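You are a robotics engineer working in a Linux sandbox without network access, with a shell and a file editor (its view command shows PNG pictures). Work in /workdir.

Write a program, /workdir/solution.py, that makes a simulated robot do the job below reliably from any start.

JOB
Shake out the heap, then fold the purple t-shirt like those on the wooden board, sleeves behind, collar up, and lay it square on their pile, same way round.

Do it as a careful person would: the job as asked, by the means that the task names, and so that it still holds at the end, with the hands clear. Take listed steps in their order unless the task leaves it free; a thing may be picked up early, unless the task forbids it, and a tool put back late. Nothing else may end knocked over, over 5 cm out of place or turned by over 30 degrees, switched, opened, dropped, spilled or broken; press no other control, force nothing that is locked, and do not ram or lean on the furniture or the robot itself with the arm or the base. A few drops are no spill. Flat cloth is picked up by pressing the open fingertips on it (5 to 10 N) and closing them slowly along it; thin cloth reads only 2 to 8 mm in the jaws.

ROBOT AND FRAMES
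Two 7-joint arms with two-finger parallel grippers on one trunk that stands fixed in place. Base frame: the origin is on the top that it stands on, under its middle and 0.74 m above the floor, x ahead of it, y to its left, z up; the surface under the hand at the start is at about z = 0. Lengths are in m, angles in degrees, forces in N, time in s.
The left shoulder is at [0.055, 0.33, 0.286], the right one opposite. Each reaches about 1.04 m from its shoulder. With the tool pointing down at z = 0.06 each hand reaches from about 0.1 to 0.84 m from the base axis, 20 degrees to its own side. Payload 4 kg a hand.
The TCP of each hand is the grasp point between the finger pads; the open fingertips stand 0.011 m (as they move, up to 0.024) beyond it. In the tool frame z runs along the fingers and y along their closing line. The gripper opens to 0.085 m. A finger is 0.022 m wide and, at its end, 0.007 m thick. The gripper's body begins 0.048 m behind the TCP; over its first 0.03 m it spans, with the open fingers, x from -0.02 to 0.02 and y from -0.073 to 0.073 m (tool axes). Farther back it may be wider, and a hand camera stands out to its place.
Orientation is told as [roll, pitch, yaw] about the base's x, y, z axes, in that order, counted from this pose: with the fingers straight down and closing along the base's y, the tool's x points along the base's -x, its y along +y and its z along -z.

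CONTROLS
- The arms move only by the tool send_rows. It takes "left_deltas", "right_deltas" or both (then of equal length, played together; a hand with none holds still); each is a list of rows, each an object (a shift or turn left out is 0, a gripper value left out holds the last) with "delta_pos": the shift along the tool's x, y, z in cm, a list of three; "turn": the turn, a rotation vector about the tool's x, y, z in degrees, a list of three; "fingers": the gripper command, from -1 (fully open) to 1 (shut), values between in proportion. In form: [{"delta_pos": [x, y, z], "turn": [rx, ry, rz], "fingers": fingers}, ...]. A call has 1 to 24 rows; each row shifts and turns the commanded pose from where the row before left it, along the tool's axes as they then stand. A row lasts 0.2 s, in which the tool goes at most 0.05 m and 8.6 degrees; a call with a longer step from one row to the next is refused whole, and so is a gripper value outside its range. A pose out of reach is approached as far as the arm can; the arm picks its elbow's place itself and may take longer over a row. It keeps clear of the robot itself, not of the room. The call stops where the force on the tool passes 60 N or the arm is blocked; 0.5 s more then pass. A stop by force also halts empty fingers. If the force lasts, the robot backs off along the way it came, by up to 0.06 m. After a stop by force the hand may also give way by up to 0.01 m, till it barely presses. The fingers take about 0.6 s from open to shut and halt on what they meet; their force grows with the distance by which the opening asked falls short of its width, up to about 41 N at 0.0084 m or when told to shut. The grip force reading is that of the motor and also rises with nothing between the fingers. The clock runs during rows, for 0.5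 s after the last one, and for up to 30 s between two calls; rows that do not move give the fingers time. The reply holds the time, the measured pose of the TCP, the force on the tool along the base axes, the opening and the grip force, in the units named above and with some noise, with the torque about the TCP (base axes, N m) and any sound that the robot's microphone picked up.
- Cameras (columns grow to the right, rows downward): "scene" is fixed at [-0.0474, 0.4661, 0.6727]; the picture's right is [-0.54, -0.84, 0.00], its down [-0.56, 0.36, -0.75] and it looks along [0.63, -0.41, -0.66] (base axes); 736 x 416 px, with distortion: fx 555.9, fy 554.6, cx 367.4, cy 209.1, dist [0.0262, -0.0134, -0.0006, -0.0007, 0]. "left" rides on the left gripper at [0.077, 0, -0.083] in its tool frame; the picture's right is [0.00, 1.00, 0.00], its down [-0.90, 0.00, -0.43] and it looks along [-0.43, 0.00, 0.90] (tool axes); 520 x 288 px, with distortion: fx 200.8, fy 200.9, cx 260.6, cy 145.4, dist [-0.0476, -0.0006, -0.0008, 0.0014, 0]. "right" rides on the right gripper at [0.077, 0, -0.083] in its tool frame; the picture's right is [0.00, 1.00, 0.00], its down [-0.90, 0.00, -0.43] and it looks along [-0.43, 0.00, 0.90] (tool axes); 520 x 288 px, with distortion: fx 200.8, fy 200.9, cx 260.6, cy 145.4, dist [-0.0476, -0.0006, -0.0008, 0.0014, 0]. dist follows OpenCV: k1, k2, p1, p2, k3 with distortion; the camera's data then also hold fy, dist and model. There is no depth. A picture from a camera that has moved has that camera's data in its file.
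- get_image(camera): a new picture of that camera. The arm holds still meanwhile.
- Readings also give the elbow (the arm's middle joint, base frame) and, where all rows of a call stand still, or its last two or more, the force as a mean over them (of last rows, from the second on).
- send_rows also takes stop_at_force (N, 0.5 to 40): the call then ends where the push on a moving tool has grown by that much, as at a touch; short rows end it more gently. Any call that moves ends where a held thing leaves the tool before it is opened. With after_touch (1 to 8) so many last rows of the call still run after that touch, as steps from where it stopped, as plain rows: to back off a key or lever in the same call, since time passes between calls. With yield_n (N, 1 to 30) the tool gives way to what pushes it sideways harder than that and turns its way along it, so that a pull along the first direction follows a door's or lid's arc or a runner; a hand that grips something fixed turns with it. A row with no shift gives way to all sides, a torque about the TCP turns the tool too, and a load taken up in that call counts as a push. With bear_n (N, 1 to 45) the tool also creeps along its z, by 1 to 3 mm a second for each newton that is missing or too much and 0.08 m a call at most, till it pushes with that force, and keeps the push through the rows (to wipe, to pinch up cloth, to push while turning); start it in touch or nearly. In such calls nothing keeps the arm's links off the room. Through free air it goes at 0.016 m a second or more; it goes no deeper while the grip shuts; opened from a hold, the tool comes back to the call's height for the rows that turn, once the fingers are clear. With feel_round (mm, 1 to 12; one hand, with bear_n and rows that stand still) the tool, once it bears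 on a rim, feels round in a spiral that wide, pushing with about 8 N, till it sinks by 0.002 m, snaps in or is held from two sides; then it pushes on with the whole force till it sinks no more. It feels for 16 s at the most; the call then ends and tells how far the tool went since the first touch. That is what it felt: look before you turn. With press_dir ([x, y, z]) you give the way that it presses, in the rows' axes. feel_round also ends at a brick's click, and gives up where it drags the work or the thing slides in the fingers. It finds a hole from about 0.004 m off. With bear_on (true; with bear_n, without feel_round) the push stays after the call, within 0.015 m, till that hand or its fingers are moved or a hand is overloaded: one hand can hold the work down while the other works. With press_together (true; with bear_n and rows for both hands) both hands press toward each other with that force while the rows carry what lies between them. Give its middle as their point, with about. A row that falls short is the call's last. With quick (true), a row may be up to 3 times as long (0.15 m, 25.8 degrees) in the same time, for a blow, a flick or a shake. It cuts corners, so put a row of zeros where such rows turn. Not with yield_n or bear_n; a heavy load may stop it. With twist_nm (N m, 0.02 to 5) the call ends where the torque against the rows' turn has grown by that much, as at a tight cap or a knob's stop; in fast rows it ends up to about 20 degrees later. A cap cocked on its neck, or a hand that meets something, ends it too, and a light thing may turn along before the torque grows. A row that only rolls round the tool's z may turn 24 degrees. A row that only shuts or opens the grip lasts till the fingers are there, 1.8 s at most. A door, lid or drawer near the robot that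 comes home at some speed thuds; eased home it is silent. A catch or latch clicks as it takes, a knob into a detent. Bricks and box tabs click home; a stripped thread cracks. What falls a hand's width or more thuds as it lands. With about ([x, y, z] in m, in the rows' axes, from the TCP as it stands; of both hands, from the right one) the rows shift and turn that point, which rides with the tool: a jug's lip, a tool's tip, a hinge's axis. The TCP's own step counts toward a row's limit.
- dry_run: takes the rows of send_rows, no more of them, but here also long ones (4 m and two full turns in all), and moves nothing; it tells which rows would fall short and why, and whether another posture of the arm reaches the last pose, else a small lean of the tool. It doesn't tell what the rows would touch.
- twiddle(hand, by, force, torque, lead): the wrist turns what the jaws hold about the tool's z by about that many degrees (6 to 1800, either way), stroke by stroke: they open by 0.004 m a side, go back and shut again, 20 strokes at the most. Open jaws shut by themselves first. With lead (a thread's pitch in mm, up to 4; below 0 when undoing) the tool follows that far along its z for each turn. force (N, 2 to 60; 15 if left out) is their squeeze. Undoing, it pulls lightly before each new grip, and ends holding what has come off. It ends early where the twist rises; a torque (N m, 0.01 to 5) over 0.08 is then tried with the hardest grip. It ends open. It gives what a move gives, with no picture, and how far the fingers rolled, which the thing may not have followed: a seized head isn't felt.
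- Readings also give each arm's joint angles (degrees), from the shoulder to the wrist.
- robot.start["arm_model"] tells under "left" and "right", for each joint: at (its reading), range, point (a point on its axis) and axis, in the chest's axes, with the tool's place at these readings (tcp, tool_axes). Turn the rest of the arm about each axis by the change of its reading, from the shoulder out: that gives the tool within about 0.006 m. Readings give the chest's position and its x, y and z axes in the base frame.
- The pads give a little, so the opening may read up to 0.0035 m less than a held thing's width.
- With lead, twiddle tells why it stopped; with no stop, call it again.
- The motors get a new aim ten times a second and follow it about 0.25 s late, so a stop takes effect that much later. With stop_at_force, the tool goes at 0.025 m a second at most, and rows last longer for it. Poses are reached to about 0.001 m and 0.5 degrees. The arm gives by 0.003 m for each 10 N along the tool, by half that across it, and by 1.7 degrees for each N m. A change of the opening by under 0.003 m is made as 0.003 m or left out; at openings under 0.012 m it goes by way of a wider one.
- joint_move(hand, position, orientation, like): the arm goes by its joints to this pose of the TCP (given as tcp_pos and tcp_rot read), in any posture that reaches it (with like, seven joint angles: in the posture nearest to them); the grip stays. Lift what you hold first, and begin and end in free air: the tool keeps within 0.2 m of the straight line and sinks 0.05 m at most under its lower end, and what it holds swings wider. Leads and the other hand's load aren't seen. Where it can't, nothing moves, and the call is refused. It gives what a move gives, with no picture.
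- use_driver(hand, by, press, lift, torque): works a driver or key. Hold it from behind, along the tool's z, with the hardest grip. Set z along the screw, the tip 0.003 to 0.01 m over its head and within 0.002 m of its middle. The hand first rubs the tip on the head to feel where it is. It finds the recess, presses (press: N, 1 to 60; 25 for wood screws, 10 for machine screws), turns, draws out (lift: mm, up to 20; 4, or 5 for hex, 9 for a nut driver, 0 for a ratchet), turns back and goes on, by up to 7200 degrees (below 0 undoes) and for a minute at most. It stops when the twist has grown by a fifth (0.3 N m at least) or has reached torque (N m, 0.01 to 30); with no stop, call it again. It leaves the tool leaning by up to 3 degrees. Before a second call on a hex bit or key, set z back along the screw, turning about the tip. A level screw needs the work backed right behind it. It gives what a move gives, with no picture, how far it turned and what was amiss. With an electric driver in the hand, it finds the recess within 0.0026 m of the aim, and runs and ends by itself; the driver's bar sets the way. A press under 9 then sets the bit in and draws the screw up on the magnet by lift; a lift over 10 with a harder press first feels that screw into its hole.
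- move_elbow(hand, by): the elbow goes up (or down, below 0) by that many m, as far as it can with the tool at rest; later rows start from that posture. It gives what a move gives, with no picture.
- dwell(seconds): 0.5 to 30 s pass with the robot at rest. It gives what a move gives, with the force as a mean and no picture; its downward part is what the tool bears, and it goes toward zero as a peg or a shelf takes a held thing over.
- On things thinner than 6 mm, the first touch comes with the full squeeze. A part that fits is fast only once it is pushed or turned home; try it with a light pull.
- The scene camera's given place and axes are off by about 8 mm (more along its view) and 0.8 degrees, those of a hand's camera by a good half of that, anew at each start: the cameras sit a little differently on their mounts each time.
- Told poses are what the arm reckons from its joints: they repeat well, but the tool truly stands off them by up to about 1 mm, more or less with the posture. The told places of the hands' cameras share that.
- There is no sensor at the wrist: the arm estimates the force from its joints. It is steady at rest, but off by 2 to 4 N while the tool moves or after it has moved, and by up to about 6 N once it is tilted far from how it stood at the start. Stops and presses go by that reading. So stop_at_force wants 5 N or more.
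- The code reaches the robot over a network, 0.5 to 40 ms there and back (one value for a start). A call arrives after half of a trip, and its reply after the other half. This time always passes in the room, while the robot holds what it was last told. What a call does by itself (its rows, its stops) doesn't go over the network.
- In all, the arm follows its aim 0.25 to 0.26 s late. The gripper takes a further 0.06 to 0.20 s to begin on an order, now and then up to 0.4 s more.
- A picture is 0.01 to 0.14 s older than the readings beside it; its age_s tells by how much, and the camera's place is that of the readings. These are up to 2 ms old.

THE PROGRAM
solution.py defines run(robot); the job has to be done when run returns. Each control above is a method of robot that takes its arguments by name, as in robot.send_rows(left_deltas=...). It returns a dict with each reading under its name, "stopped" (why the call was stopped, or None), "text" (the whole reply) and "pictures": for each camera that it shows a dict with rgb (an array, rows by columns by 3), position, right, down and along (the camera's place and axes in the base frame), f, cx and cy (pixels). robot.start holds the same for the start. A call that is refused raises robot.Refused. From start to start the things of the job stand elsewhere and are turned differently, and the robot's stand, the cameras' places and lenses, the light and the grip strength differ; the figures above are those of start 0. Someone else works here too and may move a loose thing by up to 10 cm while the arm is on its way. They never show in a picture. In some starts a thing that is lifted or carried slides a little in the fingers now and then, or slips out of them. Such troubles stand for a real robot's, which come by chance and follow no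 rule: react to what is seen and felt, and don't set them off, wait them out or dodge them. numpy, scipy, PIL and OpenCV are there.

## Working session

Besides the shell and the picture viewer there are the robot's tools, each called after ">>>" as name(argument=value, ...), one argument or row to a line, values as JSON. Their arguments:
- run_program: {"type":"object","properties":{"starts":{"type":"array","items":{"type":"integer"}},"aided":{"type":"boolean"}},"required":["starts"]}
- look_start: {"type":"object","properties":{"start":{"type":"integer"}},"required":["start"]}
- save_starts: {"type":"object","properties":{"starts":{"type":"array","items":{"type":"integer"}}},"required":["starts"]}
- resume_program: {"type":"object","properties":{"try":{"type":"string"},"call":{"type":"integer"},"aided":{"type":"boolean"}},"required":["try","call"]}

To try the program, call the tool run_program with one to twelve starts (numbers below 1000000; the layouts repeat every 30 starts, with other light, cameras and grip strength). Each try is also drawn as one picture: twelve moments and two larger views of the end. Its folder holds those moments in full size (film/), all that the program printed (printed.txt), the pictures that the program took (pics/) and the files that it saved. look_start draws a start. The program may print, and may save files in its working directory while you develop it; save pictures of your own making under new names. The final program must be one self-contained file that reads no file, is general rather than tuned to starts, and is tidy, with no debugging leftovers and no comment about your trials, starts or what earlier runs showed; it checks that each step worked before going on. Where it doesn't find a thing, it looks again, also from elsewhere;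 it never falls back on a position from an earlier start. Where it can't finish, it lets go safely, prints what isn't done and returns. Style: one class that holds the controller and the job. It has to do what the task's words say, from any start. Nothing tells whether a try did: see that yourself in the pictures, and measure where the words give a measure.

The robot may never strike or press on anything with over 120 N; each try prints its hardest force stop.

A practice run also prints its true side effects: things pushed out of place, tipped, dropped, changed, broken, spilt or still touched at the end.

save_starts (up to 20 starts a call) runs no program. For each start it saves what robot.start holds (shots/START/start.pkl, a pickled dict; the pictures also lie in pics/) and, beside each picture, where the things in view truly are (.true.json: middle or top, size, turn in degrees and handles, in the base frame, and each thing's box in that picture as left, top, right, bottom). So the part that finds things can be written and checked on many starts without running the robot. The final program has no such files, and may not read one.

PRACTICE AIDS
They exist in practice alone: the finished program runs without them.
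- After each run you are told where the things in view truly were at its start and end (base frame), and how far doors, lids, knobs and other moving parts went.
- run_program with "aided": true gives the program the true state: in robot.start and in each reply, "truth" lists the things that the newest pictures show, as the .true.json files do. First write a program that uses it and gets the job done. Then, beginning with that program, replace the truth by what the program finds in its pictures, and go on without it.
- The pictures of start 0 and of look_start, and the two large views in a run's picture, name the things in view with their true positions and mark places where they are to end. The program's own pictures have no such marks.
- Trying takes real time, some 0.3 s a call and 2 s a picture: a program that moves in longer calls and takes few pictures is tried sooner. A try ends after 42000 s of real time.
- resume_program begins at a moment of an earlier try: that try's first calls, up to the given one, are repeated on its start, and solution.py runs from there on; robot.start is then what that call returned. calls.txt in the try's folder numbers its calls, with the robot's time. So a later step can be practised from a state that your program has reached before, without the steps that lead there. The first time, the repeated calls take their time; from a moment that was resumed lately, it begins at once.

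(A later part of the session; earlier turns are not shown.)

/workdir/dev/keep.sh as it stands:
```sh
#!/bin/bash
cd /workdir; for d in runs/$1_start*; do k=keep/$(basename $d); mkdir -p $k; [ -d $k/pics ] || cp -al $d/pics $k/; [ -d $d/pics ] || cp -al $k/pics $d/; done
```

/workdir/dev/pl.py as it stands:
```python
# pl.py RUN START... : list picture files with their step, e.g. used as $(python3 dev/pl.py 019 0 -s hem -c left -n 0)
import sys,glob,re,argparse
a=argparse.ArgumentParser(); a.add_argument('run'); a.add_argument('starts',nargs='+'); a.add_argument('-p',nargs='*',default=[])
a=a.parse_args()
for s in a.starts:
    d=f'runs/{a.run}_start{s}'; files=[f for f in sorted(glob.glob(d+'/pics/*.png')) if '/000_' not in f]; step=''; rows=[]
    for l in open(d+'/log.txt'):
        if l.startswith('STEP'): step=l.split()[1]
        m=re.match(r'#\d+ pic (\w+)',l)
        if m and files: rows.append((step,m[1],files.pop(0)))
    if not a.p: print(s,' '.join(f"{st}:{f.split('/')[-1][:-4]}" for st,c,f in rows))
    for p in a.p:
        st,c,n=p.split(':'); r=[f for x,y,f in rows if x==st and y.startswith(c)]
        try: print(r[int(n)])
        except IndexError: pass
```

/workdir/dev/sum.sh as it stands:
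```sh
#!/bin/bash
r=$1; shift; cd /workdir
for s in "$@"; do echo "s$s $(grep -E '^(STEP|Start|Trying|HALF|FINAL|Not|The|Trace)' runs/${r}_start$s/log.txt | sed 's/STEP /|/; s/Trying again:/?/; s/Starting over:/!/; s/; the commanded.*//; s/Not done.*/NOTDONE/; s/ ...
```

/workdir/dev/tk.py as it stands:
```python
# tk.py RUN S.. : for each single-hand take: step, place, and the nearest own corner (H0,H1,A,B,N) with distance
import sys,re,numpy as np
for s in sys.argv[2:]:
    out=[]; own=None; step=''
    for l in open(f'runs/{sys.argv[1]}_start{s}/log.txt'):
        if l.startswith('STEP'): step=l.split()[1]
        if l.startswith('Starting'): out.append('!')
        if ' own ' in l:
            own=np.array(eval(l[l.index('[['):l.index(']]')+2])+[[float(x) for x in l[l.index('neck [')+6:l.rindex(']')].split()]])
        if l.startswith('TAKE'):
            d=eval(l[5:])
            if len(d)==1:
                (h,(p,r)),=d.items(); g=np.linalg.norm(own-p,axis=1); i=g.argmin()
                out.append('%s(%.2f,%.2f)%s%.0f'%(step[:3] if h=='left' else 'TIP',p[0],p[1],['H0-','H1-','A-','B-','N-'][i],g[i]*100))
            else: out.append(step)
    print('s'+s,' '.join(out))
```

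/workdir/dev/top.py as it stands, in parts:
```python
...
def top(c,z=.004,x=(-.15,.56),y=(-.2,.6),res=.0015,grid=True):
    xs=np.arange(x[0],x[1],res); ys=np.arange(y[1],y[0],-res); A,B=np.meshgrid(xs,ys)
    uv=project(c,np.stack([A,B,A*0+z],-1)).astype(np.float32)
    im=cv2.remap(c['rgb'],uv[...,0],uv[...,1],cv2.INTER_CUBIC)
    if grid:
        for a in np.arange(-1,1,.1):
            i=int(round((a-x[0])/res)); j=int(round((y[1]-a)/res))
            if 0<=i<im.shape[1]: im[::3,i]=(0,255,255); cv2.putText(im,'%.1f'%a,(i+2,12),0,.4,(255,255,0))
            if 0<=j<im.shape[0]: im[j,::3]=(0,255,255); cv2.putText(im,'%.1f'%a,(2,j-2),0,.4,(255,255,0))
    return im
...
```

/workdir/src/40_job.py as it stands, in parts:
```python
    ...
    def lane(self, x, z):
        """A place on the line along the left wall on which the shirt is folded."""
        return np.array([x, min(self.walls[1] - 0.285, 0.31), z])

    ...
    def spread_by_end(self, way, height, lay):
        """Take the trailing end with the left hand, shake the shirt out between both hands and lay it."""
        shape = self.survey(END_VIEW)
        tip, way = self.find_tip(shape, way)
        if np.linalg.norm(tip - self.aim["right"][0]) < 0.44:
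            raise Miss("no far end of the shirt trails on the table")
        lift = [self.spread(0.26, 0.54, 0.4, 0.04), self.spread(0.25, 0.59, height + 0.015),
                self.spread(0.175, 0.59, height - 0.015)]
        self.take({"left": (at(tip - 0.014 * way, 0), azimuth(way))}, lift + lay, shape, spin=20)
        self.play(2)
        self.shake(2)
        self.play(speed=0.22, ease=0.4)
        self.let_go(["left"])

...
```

```bash
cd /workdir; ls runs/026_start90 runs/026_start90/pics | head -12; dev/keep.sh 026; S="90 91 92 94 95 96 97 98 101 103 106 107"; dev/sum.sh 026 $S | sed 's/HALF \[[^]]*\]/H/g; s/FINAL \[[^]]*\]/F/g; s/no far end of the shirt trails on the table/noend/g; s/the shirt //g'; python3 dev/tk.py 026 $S
```

```text
runs/026_start90:
calls.txt
film
film.png
log.txt
pics
printed.txt
solution.py

runs/026_start90/pics:
000_left.json
000_left.png
s90 |tip |diag |ab |hem |turn |carry H |pre |pat |look F ! does not lie neatly on the pile |down |tip |fetch |down |diag |ab |ends |tip ! the hem does not lie open |down |tip |diag |ab |hem |turn ! does not lie flat |down |tip ? a pinch caught no cloth |tip |diag |ab |ends NOTDONE 
s91 |tip |diag |ab |hem |turn |carry H |pre |pat |look F ! does not lie neatly on the pile |down |tip |fetch |down ? there is no room for a move |diag |ab ? noend |ab ? noend |ab ! noend |down |tip |diag |ab ? noend |ab |ends |tip ! the hem does not lie open |down |tip |diag |ab |ends |tip ! the hem does not lie open |down |tip |diag |ab |hem ? the hem does not lie open |hem ? the hem does not lie open |hem ! the hem does not lie open |down NOTDONE 
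s92 |tip |diag |ab |hem |turn |carry H ! the half fold is not neat |down |tip ! a move was cut short: out of reach |down |tip ? there is no room for a move |tip ! a move was cut short: out of reach |down |tip ? there is no room for a move |tip ? there is no room for a move |tip ! there is no room for a move |down |tip ? there is no room for a move |tip ! a move was cut short: out of reach |down |tip ! a move was cut short: out of reach |down |tip ? there is no room for a move |tip ! a move was cut short: out of reach |down |tip ? there is no room for a move |tip ? there is no room for a move |tip ! a move was cut short: out of reach |down |tip ! a move was cut short: out of reach |down |tip ? there is no room for a move |tip ? there is no room for a move |tip ! there is no room for a move |down |tip ? there is no room for a move |tip ? there is no room for a move |tip ! there is no room for a move |down NOTDONE 
s94 |tip |diag |ab |hem |turn |carry H |pre |pat |look F ! does not lie neatly on the pile |down |tip |fetch |down |diag |ab |hem |turn ? a pinch caught no cloth |turn ? a pinch caught no cloth |turn ! a pinch caught no cloth |down |tip ? is not where it was seen |tip ? is not where it was seen |tip |diag |ab |hem |turn ? a pinch caught no cloth |turn ? a pinch caught no cloth |turn ! a pinch caught no cloth |down NOTDONE 
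s95 |tip |diag |ab |hem |turn |carry H ! the half fold is not neat |down |tip |diag |ab ? noend |ab ? noend |ab ! noend |down |tip |diag ? is not where it was seen |diag ? is not where it was seen |diag ! is not where it was seen |down |tip |diag |ab |ends |tip ! the hem does not lie open |down |tip |diag |ab |ends |tip ! the hem does not lie open |down |tip |diag |ab ? noend |ab ? noend |ab ! noend |down |tip |diag ? is not where it was seen |diag ? is not where it was seen |diag ! is not where it was seen |down NOTDONE 
s96 |tip |diag |ab |hem |turn |carry H |pre |pat |look F ! does not lie neatly on the pile |down |tip |fetch |down ? there is no room for a move |diag |ab |hem |turn |carry H |pre |pat |look F DONE 
s97 |tip |diag |ab |hem |turn |carry H |pre |pat |look F ! does not lie neatly on the pile |down |tip |fetch |down |diag |ab ? noend |ab ? noend |ab ! noend |down |tip |diag ! is not on the table in the corner |down |tip |diag |ab ! a move was cut short: stopped in row 13 (left hand): the held thing left the tool |down |tip ? a pinch caught no cloth |tip |diag |ab ? noend |ab ? noend |ab ! noend |down |tip |diag |ab |ends NOTDONE 
s98 |tip |diag |ab |hem |turn |carry H |pre |pat |look F ! does not lie neatly on the pile |down |tip |fetch |down |diag |ab |hem ? there is no room for a move |hem |turn |carry H |pre |pat |look F DONE 
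s101 |tip |diag |ab |hem |turn |carry H |pre |pat |look F ! does not lie neatly on the pile |down |tip |fetch |down |diag |ab |ends |tip ! the hem does not lie open |down |tip |diag |ab |ends |tip ! the hem does not lie open |down |tip |diag |ab |hem |turn |carry H |pre |pat |look F DONE 
s103 |tip |diag |ab |hem |turn |carry H |pre |pat |look F ! does not lie neatly on the pile |down |tip |fetch |down |diag |ab |hem |turn ? a pinch caught no cloth |turn ? a pinch caught no cloth |turn ! a pinch caught no cloth |down |tip |diag |ab |ends |tip ! the hem does not lie open |down |tip |diag |ab ? noend |ab ? noend |ab ! noend |down NOTDONE 
s106 |tip |diag |ab |hem |turn |carry H |pre |pat |look F ! does not lie neatly on the pile |down |tip |fetch |down |diag |ab |hem ? there is no room for a move |hem |turn ? is not where it was seen |turn ? is not where it was seen |turn |carry H |pre |pat |look F DONE 
s107 |tip |diag |ab |hem |turn |carry H |pre |pat |look F ! does not lie neatly on the pile |down |tip |fetch |down |diag |ab |hem |turn |carry H |pre |pat |look F DONE 
s90 TIP(0.24,0.34)A-3 dia(0.23,0.29)H0-1 ab(0.20,0.31)B-1 hem turn carry ! fet(-0.22,-0.36)A-16 TIP(0.26,0.23)H1-2 dia(0.09,0.19)N-13 ab(0.28,0.31)A-6 ! TIP(0.09,0.29)B-12 dia(0.25,0.23)H1-2 ab(0.27,0.40)H0-14 hem ! TIP(0.09,0.04)A-9 TIP(0.09,0.04)A-9 dia(0.22,0.28)H0-1 ab(0.26,0.29)H1-1
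s91 TIP(0.24,0.43)A-2 dia(0.23,0.30)H0-1 ab(0.18,0.32)B-1 hem turn carry ! fet(-0.23,-0.20)A-16 TIP(0.23,0.21)H1-6 dia(0.19,0.27)H0-2 ! TIP(0.05,0.36)H0-1 dia(0.08,0.21)A-8 ab(0.28,0.32)B-11 ! TIP(0.27,0.33)A-2 dia(0.19,0.27)B-2 ab(0.08,0.41)H0-2 ! TIP(0.14,0.36)H0-2 dia(0.17,0.26)A-4 ab(0.29,0.32)B-13 !
s92 TIP(0.29,0.17)A-2 dia(0.24,0.32)H0-2 ab(0.21,0.18)B-2 hem turn ! TIP(0.31,-0.14)A-3 ! TIP(0.31,-0.14)A-3 TIP(0.31,-0.14)A-3 ! TIP(0.31,-0.14)A-3 TIP(0.31,-0.14)A-3 TIP(0.31,-0.14)A-3 ! TIP(0.31,-0.14)A-3 TIP(0.31,-0.14)A-3 ! TIP(0.31,-0.14)A-3 ! TIP(0.30,-0.14)A-3 TIP(0.31,-0.14)A-3 ! TIP(0.31,-0.14)A-3 TIP(0.31,-0.14)A-3 TIP(0.31,-0.14)A-3 ! TIP(0.31,-0.14)A-3 ! TIP(0.31,-0.14)A-3 TIP(0.31,-0.14)A-3 TIP(0.30,-0.14)A-3 ! TIP(0.31,-0.14)A-3 TIP(0.31,-0.14)A-3 TIP(0.31,-0.14)A-3 !
s94 TIP(0.22,0.15)A-2 dia(0.25,0.27)H0-2 ab(0.20,0.16)B-1 hem turn carry ! fet(-0.14,-0.47)A-16 TIP(0.27,0.18)A-1 dia(0.21,0.29)H0-3 ab(0.22,0.13)B-1 hem turn turn turn ! TIP(0.44,-0.18)A-3 TIP(0.45,-0.18)A-3 TIP(0.45,-0.18)A-3 dia(0.29,0.19)H0-2 ab(0.24,0.14)B-1 hem turn turn turn !
s95 TIP(0.26,0.36)A-3 dia(0.25,0.34)H0-3 ab(0.20,0.30)B-2 hem turn ! TIP(0.35,0.57)H0-4 dia(0.17,0.23)H1-2 ! TIP(0.04,0.30)A-7 dia(0.30,0.20)A-5 dia(0.30,0.20)A-5 dia(0.31,0.20)A-4 ! TIP(0.06,0.33)H1-4 dia(0.11,0.25)B-2 ab(0.23,0.36)N-3 ! TIP(0.08,0.26)B-2 dia(0.10,0.32)H1-2 ab(0.20,0.34)A-2 ! TIP(0.23,0.35)H1-2 dia(0.14,0.24)B-7 ! TIP(-0.00,0.31)N-13 dia(0.33,0.08)H1-4 dia(0.34,0.13)H0-7 dia(0.36,0.15)H0-7 !
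s96 TIP(0.14,0.44)A-2 dia(0.22,0.29)H0-1 ab(0.19,0.31)B-2 hem turn carry ! fet(-0.23,-0.19)A-16 TIP(0.23,0.26)A-2 dia(0.13,0.30)H0-2 ab(0.25,0.39)B-9 hem turn carry
s97 TIP(0.15,0.36)A-2 dia(0.24,0.28)H0-2 ab(0.25,0.36)B-2 hem turn carry ! fet(-0.20,-0.31)A-16 TIP(0.28,0.15)A-1 dia(0.19,0.29)H0-1 ! TIP(0.02,0.29)B-11 ! TIP(0.12,0.35)H1-1 dia(0.17,0.15)N-13 ab(0.30,0.35)A-10 ! TIP(0.01,0.31)A-3 TIP(0.01,0.31)A-3 dia(0.26,0.23)H0-2 ! TIP(0.03,0.20)H1-8 dia(0.27,0.15)N-6 ab(0.28,0.31)B-2
s98 TIP(0.18,0.18)A-2 dia(0.23,0.30)H0-2 ab(0.22,0.22)B-1 hem turn carry ! fet(-0.21,-0.39)A-13 TIP(0.27,0.19)A-2 dia(0.15,0.29)H0-2 ab(0.22,0.24)B-2 hem hem turn carry
s101 TIP(0.14,0.28)A-2 dia(0.26,0.29)H0-2 ab(0.22,0.36)B-2 hem turn carry ! fet(-0.17,-0.27)A-16 TIP(0.17,0.26)A-3 dia(0.22,0.29)H0-2 ab(0.29,0.32)H1-6 ! TIP(0.15,0.25)H0-3 dia(0.11,0.22)A-1 ab(0.23,0.36)N-6 ! TIP(0.10,0.25)A-3 dia(0.17,0.25)H0-1 ab(0.22,0.34)B-2 hem turn carry
s103 TIP(0.33,0.22)A-2 dia(0.18,0.27)H0-3 ab(0.23,0.20)B-2 hem turn carry ! fet(-0.15,-0.44)A-17 TIP(0.29,0.24)A-2 dia(0.13,0.27)H0-2 ab(0.26,0.25)B-6 hem turn turn turn ! TIP(0.08,0.35)H0-1 dia(0.17,0.23)A-1 ab(0.25,0.16)N-6 ! TIP(0.18,0.35)A-2 dia(0.18,0.25)H0-2 !
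s106 TIP(0.25,0.25)A-3 dia(0.29,0.31)H0-2 ab(0.20,0.21)B-2 hem turn carry ! fet(-0.17,-0.33)A-17 TIP(0.25,0.18)A-3 dia(0.21,0.28)H0-2 ab(0.20,0.20)B-1 hem hem turn turn turn carry
s107 TIP(0.16,0.28)A-2 dia(0.20,0.30)H0-2 ab(0.22,0.23)B-1 hem turn carry ! fet(-0.18,-0.41)A-17 TIP(0.22,0.17)A-1 dia(0.14,0.28)H0-2 ab(0.18,0.23)B-1 hem turn carry
```

```bash
cd /workdir && S="90 91 94 96 97 98 101 103 106 107"; for s in 90 92 96 101; do grep -o 't[0-9.]* rt[0-9]*' runs/026_start$s/log.txt | awk 'NR%30==0{printf "%s %s; ",$1,$2} END{print $0}'; done; nproc; uptime; python3 dev/fin.py 026 $S; grep HALF runs/026_start*/log.txt | cut -c15-
```

```text
t97.5 rt2346; t202.3 rt4537; t290.2 rt6112; t387.6 rt8256; t485.9 rt10369; t586.6 rt11903; t623.7 rt12740
t94.3 rt2256; t226.8 rt5159; t468.7 rt11060; t629.1 rt13736
t95.0 rt2250; t191.5 rt4438; t279.1 rt5901; t376.7 rt8159; t473.3 rt10474; t508.3 rt10927
t94.5 rt2284; t197.4 rt4528; t275.8 rt6087; t369.6 rt8389; t464.0 rt10828; t548.6 rt12562; t665.6 rt13832; t704.6 rt14241
2
 19:54:36 up 14:23,  0 users,  load average: 0.06, 0.06, 0.01
s90  359x285 max TBLR  12  -7  -2  -1 | med  11  -8  -3  -1 | size   5  -3 | uneven   9   4   3   6 | mid,crease,ang [-0.5  0.   0.3] worst 0.53@0
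s91  359x285 max TBLR   0   6   2   6 | med   2  -3  -1   4 | size   6   8 | uneven   2  12   4   6 | mid,crease,ang [ 0.4  0.  -0. ] worst 0.80@7
s94  358x286 max TBLR   5  -9  -2   0 | med   5 -11  -2   2 | size  -5  -2 | uneven  12  13   5   3 | mid,crease,ang [ 0.   0.  -0.7] worst 0.90@7
s96  360x286 max TBLR   1   2   6   2 | med   1  -7   2   3 | size   3   8 | uneven   6  10   5   8 | mid,crease,ang [ 0.2  0.7 -0. ] worst 0.70@11
s96  360x285 max TBLR   3  -4  -6  -6 | med   1  -7  -6  -5 | size  -1 -12 | uneven  10   8   5   3 | mid,crease,ang [-0.   1.7  0.7] worst 1.68@11
s97  361x287 max TBLR  17  -3   2   8 | med  10 -10   2   6 | size  14  10 | uneven  11  10   5  12 | mid,crease,ang [-0.2  0.9  0.5] worst 0.87@11
s98  362x286 max TBLR   1 -17  -2  17 | med   1 -18  -3   4 | size -16  15 | uneven  13   4   9  14 | mid,crease,ang [0.3 0.  0.4] worst 1.30@4
s98  359x286 max TBLR   8 -11   1  -4 | med   6 -19  -5  -3 | size  -4  -2 | uneven   7  12   6   4 | mid,crease,ang [-0.5  2.   0.2] worst 1.96@11
s101 361x286 max TBLR  13 -10   2  -1 | med  10 -12  -1  -1 | size   2   1 | uneven  15   5   3   8 | mid,crease,ang [-0.7  0.2  0.4] worst 0.80@6
s101 361x286 max TBLR  14  -6   5  -2 | med   7 -11  -2  -2 | size   8   4 | uneven  13  10   7   3 | mid,crease,ang [-0.3  0.6  0.1] worst 0.67@6
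s103 360x287 max TBLR   5  -6   8   8 | med   5 -14   5   5 | size  -1  16 | uneven   3  11   4   7 | mid,crease,ang [-0.3  0.   0.5] worst 0.72@5
s106 360x285 max TBLR  13 -11   1  -9 | med   6 -13  -1 -10 | size   2  -8 | uneven  21   5   4   5 | mid,crease,ang [-0.6  0.   0.3] worst 1.09@6
s106 360x285 max TBLR   3   2  -2   9 | med   3   1  -1  -8 | size   5   7 | uneven   7   9   7  20 | mid,crease,ang [-0.5  1.   0.9] worst 1.33@9
s107 359x285 max TBLR  13  -8   2   0 | med  10 -12   1   0 | size   5   2 | uneven  11   6   3   4 | mid,crease,ang [-0.3  0.   0.2] worst 0.58@6
s107 361x285 max TBLR  20 -13  -2   5 | med  10 -14  -2   5 | size   7   3 | uneven  14   4   4   3 | mid,crease,ang [-0.4  0.   0.6] worst 0.89@0
101/log.txt:HALF [ 0.25  0.22 -0.48 -0.22]
101/log.txt:HALF [ 0.18 -0.48  0.27  0.64]
103/log.txt:HALF [-0.28  0.44 -0.34 -0.72]
106/log.txt:HALF [ 0.52  0.13 -0.09  0.05]
106/log.txt:HALF [0.53 0.77 0.2  0.15]
107/log.txt:HALF [ 0.59 -0.13  0.18  0.33]
107/log.txt:HALF [ 0.51  0.82 -0.13  0.25]
90/log.txt:HALF [0.46 0.11 0.38 0.43]
91/log.txt:HALF [-0.15  0.75 -0.33  0.18]
92/log.txt:HALF [-0.32 -1.7   0.62 -0.1 ]
94/log.txt:HALF [-0.1  -0.92  0.6   0.64]
95/log.txt:HALF [ 0.76  1.4  -0.24  0.43]
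96/log.txt:HALF [ 0.6  -0.07 -0.03  0.25]
96/log.txt:HALF [ 0.1   0.7  -0.56  0.09]
97/log.txt:HALF [ 0.31  0.09 -0.21 -0.08]
98/log.txt:HALF [-0.48  0.47 -0.32 -0.62]
98/log.txt:HALF [-0.26 -0.76  0.02 -0.08]
```

View /workdir/pics/t.png

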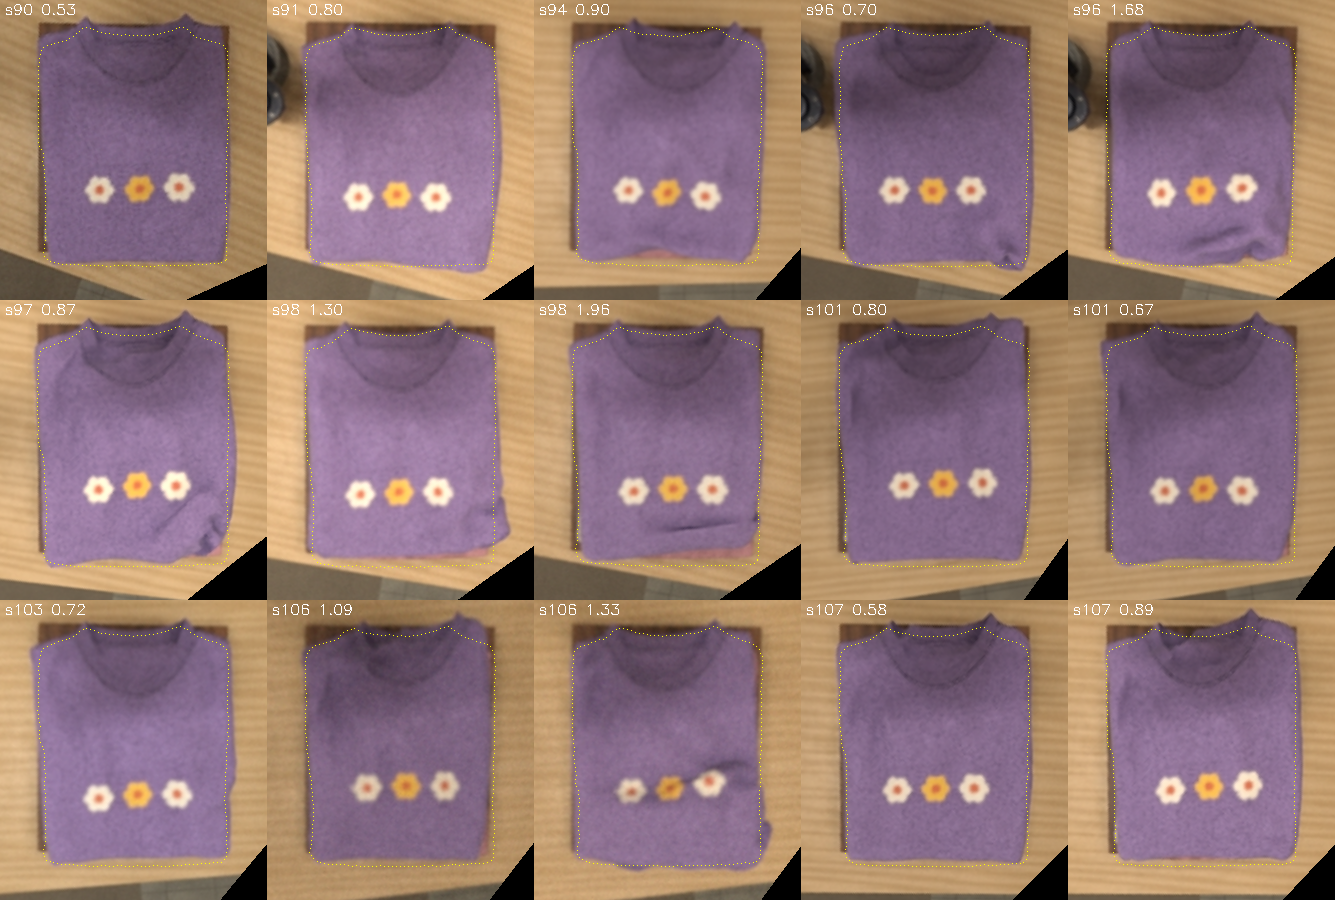

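```bash
cd /workdir && S="90 91 94 96 97 98 101 103 106 107"; ST=pre python3 dev/fin.py 026 $S
```

```text
s90  359x285 max TBLR  12  -1  -2  -3 | med  11  -5  -2  -3 | size  11  -5 | uneven   8   6   3   4 | mid,crease,ang [-0.6  0.   0.3] worst 0.60@10
s91  359x285 max TBLR  -1  10   2   5 | med   0  -1  -1   5 | size   9   7 | uneven   3  14   4   6 | mid,crease,ang [ 0.3  0.  -0. ] worst 0.90@7
s94  358x286 max TBLR   6  -3  -2   1 | med   5 -10  -2   1 | size   2  -1 | uneven  13  16   6   4 | mid,crease,ang [ 0.1  0.  -0.7] worst 1.08@7
s96  360x286 max TBLR   1   4   5   1 | med   1  -6   3   2 | size   5   7 | uneven   6  12   4   6 | mid,crease,ang [0.1 0.  0. ] worst 0.82@7
s96  360x285 max TBLR   1   1  -6  -6 | med   0  -2  -6  -5 | size   1 -12 | uneven  10   7   4   3 | mid,crease,ang [-0.1  0.7  0.6] worst 0.65@11
s97  361x287 max TBLR  16   0   2   8 | med   9  -6   2   4 | size  16  10 | uneven  11   8   4  11 | mid,crease,ang [-0.3  0.   0.6] worst 0.72@9
s98  362x286 max TBLR   1 -15  -1  19 | med   1 -18  -2   4 | size -14  18 | uneven  12   4   9  15 | mid,crease,ang [0.2 0.3 0.3] worst 1.18@4
s98  359x286 max TBLR   8 -10   1  -3 | med   6 -18  -5  -3 | size  -3  -2 | uneven   6  12   6   5 | mid,crease,ang [-0.5  2.4  0.2] worst 2.36@11
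s101 361x286 max TBLR  12  -8   2  -2 | med  10 -10   0  -2 | size   4   0 | uneven  15   5   3   7 | mid,crease,ang [-0.7  0.   0.3] worst 0.80@6
s101 361x286 max TBLR  13  -3   5  -2 | med   7  -8  -2  -1 | size  10   3 | uneven  13   9   7   3 | mid,crease,ang [-0.3  0.6  0.1] worst 0.68@6
s103 360x287 max TBLR   5  -5   8   8 | med   5 -11   4   6 | size   0  16 | uneven   3   9   4   5 | mid,crease,ang [-0.4  0.   0.5] worst 0.71@5
s106 360x285 max TBLR  13  -8   1  -9 | med   6 -11  -1 -10 | size   6  -7 | uneven  20   7   6   5 | mid,crease,ang [-0.6  0.   0.2] worst 1.08@6
s106 360x285 max TBLR   3  12   0   5 | med   2   3   0  -7 | size  15   5 | uneven   6  13  10  13 | mid,crease,ang [-0.2  0.6  0.7] worst 0.85@9
s107 359x285 max TBLR  14  -6   2   0 | med  10 -10   0   0 | size   8   2 | uneven  11   7   4   3 | mid,crease,ang [-0.2  0.   0.2] worst 0.64@0
s107 361x285 max TBLR  20 -12  -2   5 | med  11 -12  -4   5 | size   8   3 | uneven  13   4   3   3 | mid,crease,ang [-0.4  0.   0.6] worst 0.91@0
```

View /workdir/pics/t.png

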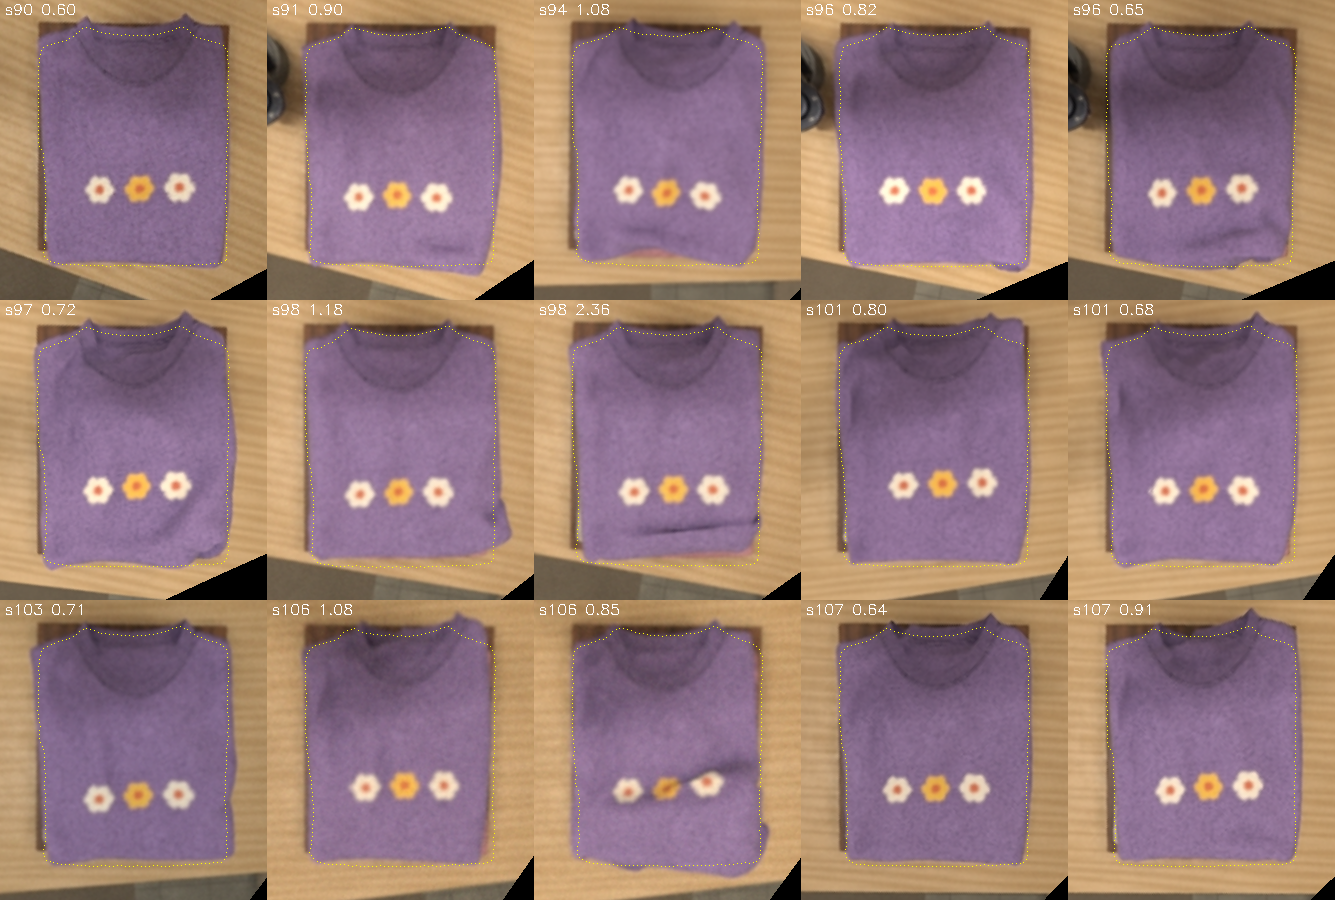

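```bash
cd /workdir && cat > /tmp/t.py <<'E'
import json,re,sys,numpy as np
np.set_printoptions(precision=0,suppress=True,linewidth=200)
for s in sys.argv[2:]:
    step=''
    for l in open(f'runs/{sys.argv[1]}_start{s}/log.txt'):
        if l.startswith('STEP'): step=l.split()[1]
        if l.startswith('PILE'):
            v=[float(x) for x in re.findall(r'-?\d+\.\d*(?:e-?\d+)?',l)]; m=np.array(v[:3]); a=np.radians(v[3]); F=np.array([[np.cos(a),-np.sin(a),0],[np.sin(a),np.cos(a),0],[0,0,1]])
        if l.startswith('TRUE') and step in('pre','look'):
            d=json.loads(l[5:]); c=(np.array(d['c'])-m)@F*1e3; c=c[np.lexsort((c[:,1]<0,c[:,0]>0))]
            print(s,step.ljust(4),'top %.0f'%(d['top']*1e3-47),'mid %.0f'%(d['m'][2]*1e3-47),c.round().astype(int).tolist())
E
python3 /tmp/t.py 026 90 91 94 96 97 98 101 103 106 107; awk '/STEP turn/{n++} n==2' runs/026_start94/log.txt | grep -v TRUE | cut -c1-200 | head -14;  awk '/STEP turn/{n++} n==1' runs/026_start94/log.txt | grep -v TRUE | cut -c1-200 | head -13
```

```text
90 pre  top 50 mid 14 [[-177, 121, 26], [-171, -128, 27], [158, 143, 16], [179, -121, 17]]
90 look top 38 mid 12 [[-176, 121, 22], [-169, -133, 22], [158, 143, 16], [178, -121, 17]]
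91 pre  top 56 mid 14 [[-167, 135, 30], [-177, -115, 22], [152, 148, 19], [149, -132, 10]]
91 look top 37 mid 13 [[-168, 136, 9], [-182, -118, 20], [153, 148, 19], [149, -132, 10]]
94 pre  top 50 mid 15 [[-169, 126, 25], [-149, -133, 31], [148, 144, 1], [153, -138, 16]]
94 look top 41 mid 13 [[-175, 126, 18], [-160, -122, 30], [148, 144, 1], [152, -139, 16]]
96 pre  top 62 mid 12 [[-176, 121, 21], [-183, -122, 33], [152, 149, 6], [158, -134, 15]]
96 look top 49 mid 12 [[-168, 134, 6], [-181, -129, 35], [153, 149, 6], [158, -134, 15]]
96 pre  top 84 mid 17 [[-167, 129, 14], [-151, -123, 4], [159, 126, 11], [159, -127, 9]]
96 look top 59 mid 15 [[-166, 131, 9], [-154, -122, 1], [159, 126, 11], [159, -127, 9]]
97 pre  top 71 mid 14 [[-175, 126, 25], [-151, -119, 3], [148, 149, 6], [167, -128, 7]]
97 look top 52 mid 12 [[-180, 126, 18], [-152, -118, 1], [148, 149, 6], [167, -128, 7]]
98 pre  top 47 mid 12 [[-164, 140, 19], [-143, -148, 22], [153, 144, 15], [154, -134, 6]]
98 look top 39 mid 11 [[-163, 142, 10], [-141, -148, 20], [153, 144, 15], [154, -134, 6]]
98 pre  top 60 mid 14 [[-168, 133, 19], [-145, -107, 33], [150, 149, 15], [168, -128, 9]]
98 look top 45 mid 12 [[-169, 135, 12], [-149, -108, 18], [150, 149, 15], [168, -129, 10]]
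101 pre  top 53 mid 13 [[-170, 127, 29], [-163, -116, 33], [153, 137, 21], [183, -126, 14]]
101 look top 36 mid 12 [[-173, 128, 20], [-162, -120, 21], [153, 137, 21], [183, -126, 13]]
101 pre  top 45 mid 14 [[-173, 129, 27], [-168, -108, 30], [151, 149, 25], [160, -131, 12]]
101 look top 36 mid 13 [[-175, 130, 16], [-168, -110, 21], [151, 149, 25], [160, -131, 12]]
103 pre  top 51 mid 14 [[-175, 123, 25], [-157, -143, 32], [143, 153, 18], [156, -137, 13]]
103 look top 38 mid 13 [[-177, 124, 21], [-160, -138, 25], [143, 153, 18], [156, -138, 13]]
106 pre  top 42 mid 14 [[-158, 137, 30], [-173, -105, 34], [145, 151, 2], [179, -114, 21]]
106 look top 37 mid 13 [[-160, 137, 23], [-173, -107, 20], [145, 151, 2], [180, -115, 21]]
106 pre  top 71 mid 20 [[-163, 142, 33], [-170, -118, 46], [152, 137, 19], [166, -116, 14]]
106 look top 56 mid 17 [[-164, 137, 32], [-171, -129, 33], [152, 137, 19], [166, -116, 14]]
107 pre  top 41 mid 12 [[-170, 130, 28], [-171, -124, 26], [152, 148, 6], [159, -132, 6]]
107 look top 33 mid 11 [[-172, 131, 21], [-178, -120, 15], [152, 148, 6], [159, -132, 6]]
107 pre  top 54 mid 13 [[-167, 132, 22], [-165, -125, 26], [149, 146, 6], [166, -139, 3]]
107 look top 41 mid 12 [[-167, 131, 18], [-164, -126, 19], [148, 145, 7], [166, -139, 3]]
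STEP turn
  plan flaw 0.11 cost 22 tries 1 in 0.5s 
#194 t426.7 rt8664 send l[0.295 0.149 0.283] q[82, 18, 24, 93, -1, 55, -22] Fz-1.7 w0.0851 r[ 0.169 -0.097  0.545] q[-2, -86, -18, 105, -10, 77, -135] Fz-0.6 w0.0243  
#195 pic left own [[0.049, 0.333, 0.011], [0.086, -0.066, 0.015], [0.484, -0.139, 0.001], [0.481, 0.358, 0.009]] neck [0.421 0.11  0.002] open 0.65
PRINT [0.435 0.107 0.   ] -1.6 area 0.0050 [0.011 0.051]
TAKE {'left': ([0.339, 0.326, 0.0], 89), 'right': ([0.33, -0.095, 0.0], 89)}
  plan flaw 0.57 cost 253 tries 3 in 5.0s 
#196 t436.3 rt8678 send l[0.338 0.326 0.12 ] q[40, 40, -3, 85, 7, 55, 89] Fz1.0 w0.0851 r[ 0.333 -0.078  0.108] q[58, 38, 39, 130, -10, 61, -149] Fz-1.0 w0.0851  
#197 pic left own [[0.049, 0.333, 0.011], [0.086, -0.066, 0.015], [0.484, -0.139, 0.001], [0.481, 0.358, 0.009]] neck [0.421 0.11  0.002] open 0.65
CLOSE left [-0.003  0.002]
#198 pic right own [[0.049, 0.333, 0.011], [0.086, -0.066, 0.015], [0.484, -0.139, 0.001], [0.481, 0.358, 0.009]] neck [0.421 0.11  0.002] open 0.65
CLOSE right [-0.006  0.005]
#199 t437.8 rt8681 send l[0.338 0.329 0.061] q[38, 45, -3, 87, 4, 48, 93] Fz-0.6 w0.0503 r[ 0.331 -0.078  0.047] q[58, 49, 33, 129, -16, 52, -147] Fz-1.2 w0.0503  
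#200 t440.7 rt8753 send l[0.336 0.33  0.031] q[37, 48, -4, 88, 5, 44, 92] Fz0.7 w0.0 r[ 0.325 -0.072  0.027] q[58, 53, 32, 128, -18, 50, -147] Fz6.5 w0.0036  
STEP turn
  plan flaw 0.07 cost 10 tries 1 in 0.5s 
#58 t119.7 rt2685 send l[0.294 0.157 0.277] q[51, 17, -13, 94, 9, 53, -17] Fz0.6 w0.0851 r[ 0.245 -0.01   0.515] q[-11, -63, -21, 105, -13, 78, -124] Fz-0.9 w0.0249  
#59 pic left own [[0.065, 0.372, 0.002], [0.054, -0.053, 0.005], [0.453, -0.079, 0.006], [0.471, 0.342, 0.009]] neck [0.413 0.066 0.002] open 0.64
PRINT [0.444 0.085 0.   ] -3.9 area 0.0051 [0.012 0.05 ]
TAKE {'left': ([0.355, 0.312, 0.0], 87), 'right': ([0.333, -0.109, 0.0], 87)}
  plan flaw 0.57 cost 321 tries 1 in 2.1s 
#60 t125.7 rt2694 send l[0.34  0.317 0.246] q[39, 25, -11, 89, 21, 55, 44] Fz-0.7 w0.0851 r[0.42  0.099 0.564] q[14, -39, 0, 115, -8, 38, -122] Fz-1.4 w0.0851  
#61 t128.8 rt2697 send l[0.353 0.308 0.112] q[37, 44, -18, 82, 26, 59, 73] Fz-0.9 w0.0851 r[ 0.336 -0.094  0.108] q[51, 37, 34, 131, -8, 59, -152] Fz-1.5 w0.0851  
#62 pic left own [[0.065, 0.372, 0.002], [0.054, -0.053, 0.005], [0.453, -0.079, 0.006], [0.471, 0.342, 0.009]] neck [0.413 0.066 0.002] open 0.64
CLOSE left [0.    0.002]
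#63 pic right own [[0.065, 0.372, 0.002], [0.054, -0.053, 0.005], [0.453, -0.079, 0.006], [0.471, 0.342, 0.009]] neck [0.413 0.066 0.002] open 0.64
CLOSE right [0.006 0.008]
```

```bash
cd /workdir && grep -h -B3 -A3 FELT runs/026_start94/log.txt | cut -c1-520; grep -h -m2 -B3 -A4 'out of reach' runs/026_start92/log.txt | grep -v TRUE | cut -c1-600; grep -h -B3 'left the tool' runs/026_start97/log.txt | cut -c1-500
```

```text
#122 t260.4 rt4936 send l[-0.155 -0.461  0.118] q[-20, -81, -90, 37, -56, 79, -59] Fz-0.3 w0.0503 r[-0.081 -0.316  0.469] q[116, -7, -31, 87, -6, 77, 13] Fz-1.4 w0.0851  
#123 t263.0 rt5011 send l[-0.155 -0.462  0.081] q[-19, -84, -91, 39, -58, 76, -60] Fz4.2 w0.0503 stopped in row 4 (left hand): the force on the tool changed by as much as was asked; the commanded pose now lies on the row's line, as far along as the tool got 
  ctrl off left [-0.  5.  1. -1.  1.  4.  2.]
FELT [-0.144 -0.466  0.06 ]
#124 t265.7 rt5134 send l[-0.157 -0.461  0.085] q[-20, -84, -90, 37, -57, 77, -60] Fz1.2 w0.0076  
#125 t269.9 rt5314 send l[-0.223 -0.448  0.524] q[10, -81, -63, 76, -51, 26, -84] Fz-1.1 w0.0068 r[-0.054 -0.347  0.477] q[117, -11, -34, 87, -7, 78, 13] Fz-2.0 w0.0851  
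  mended 0.14
TAKE {'right': ([0.31, -0.143, 0.0], -61)}
  plan flaw 0.90 cost 262 tries 8 in 12.0s knot 13/55 Rself1:3.8 Rnat0:-2.4 Rlim3:0.7 Rnat1:-0.5
#85 t184.4 rt4079 send l[0.146 0.305 0.381] q[62, -4, 18, 97, 5, 78, 1] Fz0.6 w0.0851 r[ 0.311 -0.117  0.105] q[-91, -84, -96, 127, -31, 87, -97] Fz-0.1 w0.0851  right hand out of reach, approached as far as the arm can: row 14 (row 14: the arm would meet the robot's body; short by 0.007 m and 1.0 degrees)
Starting over: a move was cut short: out of reach
STEP down
#86 t186.1 rt4117 send l[0.146 0.306 0.381] q[62, -4, 18, 97, 4, 78, 2] Fz-1.6 w0.0301 r[ 0.312 -0.114  0.106] q[-91, -84, -96, 126, -31, 87, -97] Fz0.0 w0.0301  
STEP tip
  plan flaw 0.19 cost 25 tries 1 in 0.4s 
CLOSE left [-0.005  0.009]
#232 t475.7 rt10865 send l[0.296 0.346 0.053] q[29, 42, -15, 100, 23, 38, 117] Fz-1.1 w0.05 r[0.398 0.075 0.385] q[-3, -18, -32, 110, 11, 68, 22] Fz2.9 w0.0036  
#233 t479.0 rt11000 send l[0.293 0.355 0.03 ] q[29, 44, -14, 102, 25, 34, 116] Fz7.2 w0.0076  
#234 t482.3 rt11116 send l[-0.068  0.396  0.655] q[5, -44, -2, 85, 5, 83, 84] Fz-0.4 w0.0 r[ 0.342 -0.014  0.652] q[12, -41, -13, 84, 10, 84, 64] Fz2.1 w0.0036 stopped in row 13 (left hand): the held thing left the tool; the commanded pose is now the measured one 
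Starting over: a move was cut short: stopped in row 13 (left hand): the held thing left the tool; the commanded pose is now the measured one
```

```bash
cd /workdir && cat > /tmp/ab.py <<'E'
import sys,subprocess,re,glob,json
import numpy as np
# for each diag->ab transition: own corners after the shake and at the ab survey
for s in sys.argv[2:]:
    d=f'runs/{sys.argv[1]}_start{s}'; files=[f for f in sorted(glob.glob(d+'/pics/*.png')) if '/000_' not in f]; step=''; hang=None
    for l in open(d+'/log.txt'):
        if l.startswith('STEP'): step=l.split()[1]
        m=re.match(r'#\d+ pic (\w+)',l)
        if not m: continue
        f=files.pop(0); o=re.search(r'own (\[\[.*\]\])',l)
        if not o: continue
        o=np.array(json.loads(o[1]))
        if step=='diag' and m[1]=='scene' and hang is None: hang=(o,f)
        if step=='ab' and m[1]=='left' and hang is not None:
            h=hang[0]
            if h[0,2]>.55 and h[2,2]>.5:
                a=lambda p:'(%.2f %.2f %.2f)'%((p[0]+p[1])*.707,(p[1]-p[0])*.707,p[2])
                print(s,f.split('/')[-1][:3],'hang B',a(h[3]),'H1',a(h[1]),'laid B',o[3].round(2),'H1',o[1].round(2),hang[1],f)
            hang=None
E
python3 /tmp/ab.py 026 90 91 92 94 95 96 97 98 101 103 106 107 > /tmp/ab.txt; sed 's/runs.*//' /tmp/ab.txt | sort -k2,2n | head -40
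```

```text
101 033 hang B (0.13 0.17 0.15) H1 (0.15 0.18 0.30) laid B [0.23 0.35 0.  ] H1 [0.29 0.35 0.01] 
103 033 hang B (0.20 0.05 0.14) H1 (0.09 0.04 0.24) laid B [0.22 0.18 0.  ] H1 [0.26 0.16 0.01] 
106 033 hang B (0.15 0.08 0.13) H1 (0.05 0.08 0.26) laid B [0.2 0.2 0. ] H1 [0.23 0.19 0.01] 
107 033 hang B (0.19 0.07 0.12) H1 (0.12 0.08 0.23) laid B [0.21 0.21 0.  ] H1 [0.28 0.21 0.01] 
90 033 hang B (0.22 0.12 0.12) H1 (0.17 0.12 0.24) laid B [0.19 0.3  0.  ] H1 [0.29 0.28 0.01] 
91 033 hang B (0.16 0.13 0.12) H1 (0.10 0.14 0.25) laid B [0.18 0.31 0.  ] H1 [0.25 0.3  0.02] 
92 033 hang B (0.18 0.05 0.13) H1 (0.10 0.04 0.24) laid B [0.21 0.16 0.  ] H1 [0.28 0.15 0.02] 
94 033 hang B (0.16 0.04 0.12) H1 (0.11 0.05 0.25) laid B [0.2  0.15 0.  ] H1 [0.27 0.17 0.02] 
95 033 hang B (0.17 0.12 0.11) H1 (0.09 0.14 0.26) laid B [0.19 0.28 0.  ] H1 [0.3  0.32 0.02] 
96 033 hang B (0.17 0.12 0.11) H1 (0.11 0.12 0.24) laid B [0.18 0.3  0.  ] H1 [0.3 0.3 0. ] 
97 033 hang B (0.13 0.18 0.16) H1 (0.14 0.18 0.28) laid B [0.25 0.35 0.  ] H1 [0.31 0.35 0.01] 
98 033 hang B (0.16 0.09 0.12) H1 (0.10 0.09 0.25) laid B [0.21 0.21 0.  ] H1 [0.28 0.22 0.02] 
98 185 hang B (0.14 0.10 0.12) H1 (0.08 0.07 0.25) laid B [0.21 0.22 0.  ] H1 [0.24 0.18 0.  ] 
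101 187 hang B (0.18 0.35 0.62) H1 (0.11 0.17 0.46) laid B [0.37 0.54 0.02] H1 [0.34 0.34 0.02] 
103 187 hang B (0.03 0.08 0.39) H1 (0.12 0.04 0.26) laid B [0.26 0.2  0.02] H1 [0.37 0.16 0.  ] 
91 187 hang B (0.14 0.21 0.35) H1 (0.09 0.11 0.26) laid B [0.37 0.36 0.  ] H1 [0.31 0.28 0.  ] 
94 187 hang B (0.15 0.02 0.12) H1 (0.17 -0.02 0.23) laid B [0.22 0.12 0.  ] H1 [0.32 0.11 0.  ] 
96 187 hang B (0.11 0.25 0.41) H1 (0.09 0.13 0.27) laid B [0.32 0.44 0.01] H1 [0.3 0.3 0. ] 
97 187 hang B (0.16 0.33 0.64) H1 (0.10 0.10 0.24) laid B [0.4  0.55 0.01] H1 [0.28 0.26 0.  ] 
106 188 hang B (0.10 0.06 0.13) H1 (0.17 0.05 0.25) laid B [0.19 0.18 0.  ] H1 [0.35 0.19 0.  ] 
107 188 hang B (0.20 0.10 0.12) H1 (0.17 0.14 0.44) laid B [0.18 0.22 0.  ] H1 [0.41 0.28 0.  ] 
91 230 hang B (0.12 -0.00 0.17) H1 (0.07 -0.07 0.24) laid B [0.32 0.21 0.  ] H1 [0.38 0.09 0.  ] 
101 238 hang B (0.16 -0.11 0.11) H1 (0.11 -0.10 0.28) laid B [0.35 0.16 0.  ] H1 [0.36 0.06 0.  ] 
103 278 hang B (0.21 -0.21 0.16) H1 (0.13 -0.00 0.49) laid B [ 0.41 -0.03  0.  ] H1 [0.39 0.13 0.04] 
101 288 hang B (0.15 0.14 0.12) H1 (0.07 0.12 0.27) laid B [0.21 0.32 0.  ] H1 [0.26 0.3  0.01] 
94 293 hang B (0.15 0.02 0.14) H1 (0.07 0.00 0.27) laid B [0.24 0.13 0.01] H1 [0.29 0.07 0.01] 
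97 311 hang B (0.18 0.07 0.15) H1 (0.10 0.08 0.26) laid B [0.28 0.26 0.  ] H1 [0.28 0.24 0.01] 
90 312 hang B (0.17 0.07 0.15) H1 (0.09 0.14 0.25) laid B [0.28 0.25 0.  ] H1 [0.25 0.28 0.  ] 
103 327 hang B (0.17 0.20 0.40) H1 (0.09 0.01 0.25) laid B [0.39 0.33 0.  ] H1 [0.3  0.12 0.  ] 
91 333 hang B (0.08 -0.01 0.21) H1 (0.22 0.04 0.36) laid B [0.34 0.2  0.  ] H1 [0.42 0.2  0.  ] 
```

```bash
cd /workdir && sed -i "s/im=cv2.remap(c\['rgb'\],/im=cv2.remap(c['rgb'].astype(np.uint8),/" dev/top.py; C=4 python3 dev/see.py $(python3 dev/pl.py 026 92 95 94 91 98 97 -p turn:left:0 carry:left:0); for s in 92 95 94 91 98 97; do awk '/STEP turn/{n++} n==1' runs/026_start$s/log.txt | awk '/STEP pre|STEP down/{exit} 1' | grep -E 'PRINT|TAKE|w0.00' | sed 's/q\[[^]]*\]//g; s/area.*//' | awk 'NR<=3||NR==6||/PRINT/' | cut -c1-150; done
```

```text
PRINT [0.409 0.106 0.   ] -1.8 
TAKE {'left': ([0.313, 0.326, 0.0], 89), 'right': ([0.303, -0.099, 0.0], 89)}
#64 t131.7 rt2831 send l[0.296 0.329 0.027]  Fz3.1 w0.0038 r[ 0.321 -0.088  0.026]  Fz7.1 w0.0045  
#68 t140.8 rt3067 send l[0.425 0.362 0.262]  Fz0.4 w0.0035 r[ 0.426 -0.059  0.262]  Fz-1.6 w0.0035  
PRINT [0.206 0.14  0.   ] -5.5 
PRINT [0.399 0.296 0.   ] 2.1 
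TAKE {'left': ([0.293, 0.502, 0.0], 92), 'right': ([0.304, 0.086, 0.0], 92)}
#64 t128.5 rt2948 send l[0.295 0.495 0.027]  Fz4.4 w0.0038 r[0.3   0.095 0.028]  Fz5.5 w0.0035  
#68 t137.0 rt3170 send l[0.411 0.515 0.26 ]  Fz-0.5 w0.0035 r[0.411 0.102 0.261]  Fz-0.2 w0.0035  
PRINT [0.208 0.315 0.   ] 5.2 
PRINT [0.444 0.085 0.   ] -3.9 
TAKE {'left': ([0.355, 0.312, 0.0], 87), 'right': ([0.333, -0.109, 0.0], 87)}
#65 t133.3 rt2766 send l[0.353 0.31  0.027]  Fz6.0 w0.0036 r[ 0.34  -0.086  0.027]  Fz5.5 w0.0055  
#69 t143.4 rt3038 send l[0.412 0.36  0.259]  Fz-0.7 w0.0036 r[ 0.42  -0.058  0.263]  Fz-1.5 w0.004  
PRINT [0.191 0.143 0.   ] -5.3 
PRINT [0.375 0.336 0.   ] 3.7 
TAKE {'left': ([0.264, 0.541, 0.0], 93), 'right': ([0.284, 0.126, 0.0], 93)}
#65 t126.2 rt2730 send l[0.263 0.546 0.027]  Fz6.3 w0.0048 r[0.282 0.134 0.028]  Fz2.7 w0.0036  
#69 t134.4 rt2948 send l[0.365 0.52  0.262]  Fz0.8 w0.0036 r[0.363 0.103 0.262]  Fz1.7 w0.0031  
PRINT [0.174 0.314 0.   ] 3.0 
PRINT [0.361 0.174 0.   ] 0.6 
TAKE {'left': ([0.258, 0.389, 0.0], 90), 'right': ([0.262, -0.028, 0.0], 90)}
#64 t129.4 rt2948 send l[0.262 0.387 0.027]  Fz2.9 w0.004 r[ 0.26  -0.016  0.028]  Fz7.0 w0.004  
#68 t138.2 rt3196 send l[0.339 0.406 0.236]  Fz-0.5 w0.0036 r[ 0.341 -0.006  0.237]  Fz-1.9 w0.0036  
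PRINT [0.165 0.193 0.   ] -0.1 
PRINT [0.371 0.302 0.   ] -0.5 
TAKE {'left': ([0.271, 0.521, 0.0], 90), 'right': ([0.268, 0.098, 0.0], 90)}
#64 t132.9 rt2917 send l[0.271 0.518 0.028]  Fz5.0 w0.004 r[0.268 0.1   0.028]  Fz0.7 w0.004  
#68 t141.7 rt3149 send l[0.366 0.509 0.262]  Fz-1.1 w0.004 r[0.365 0.084 0.262]  Fz0.5 w0.0036  
PRINT [0.18  0.297 0.   ] 0.5 
```

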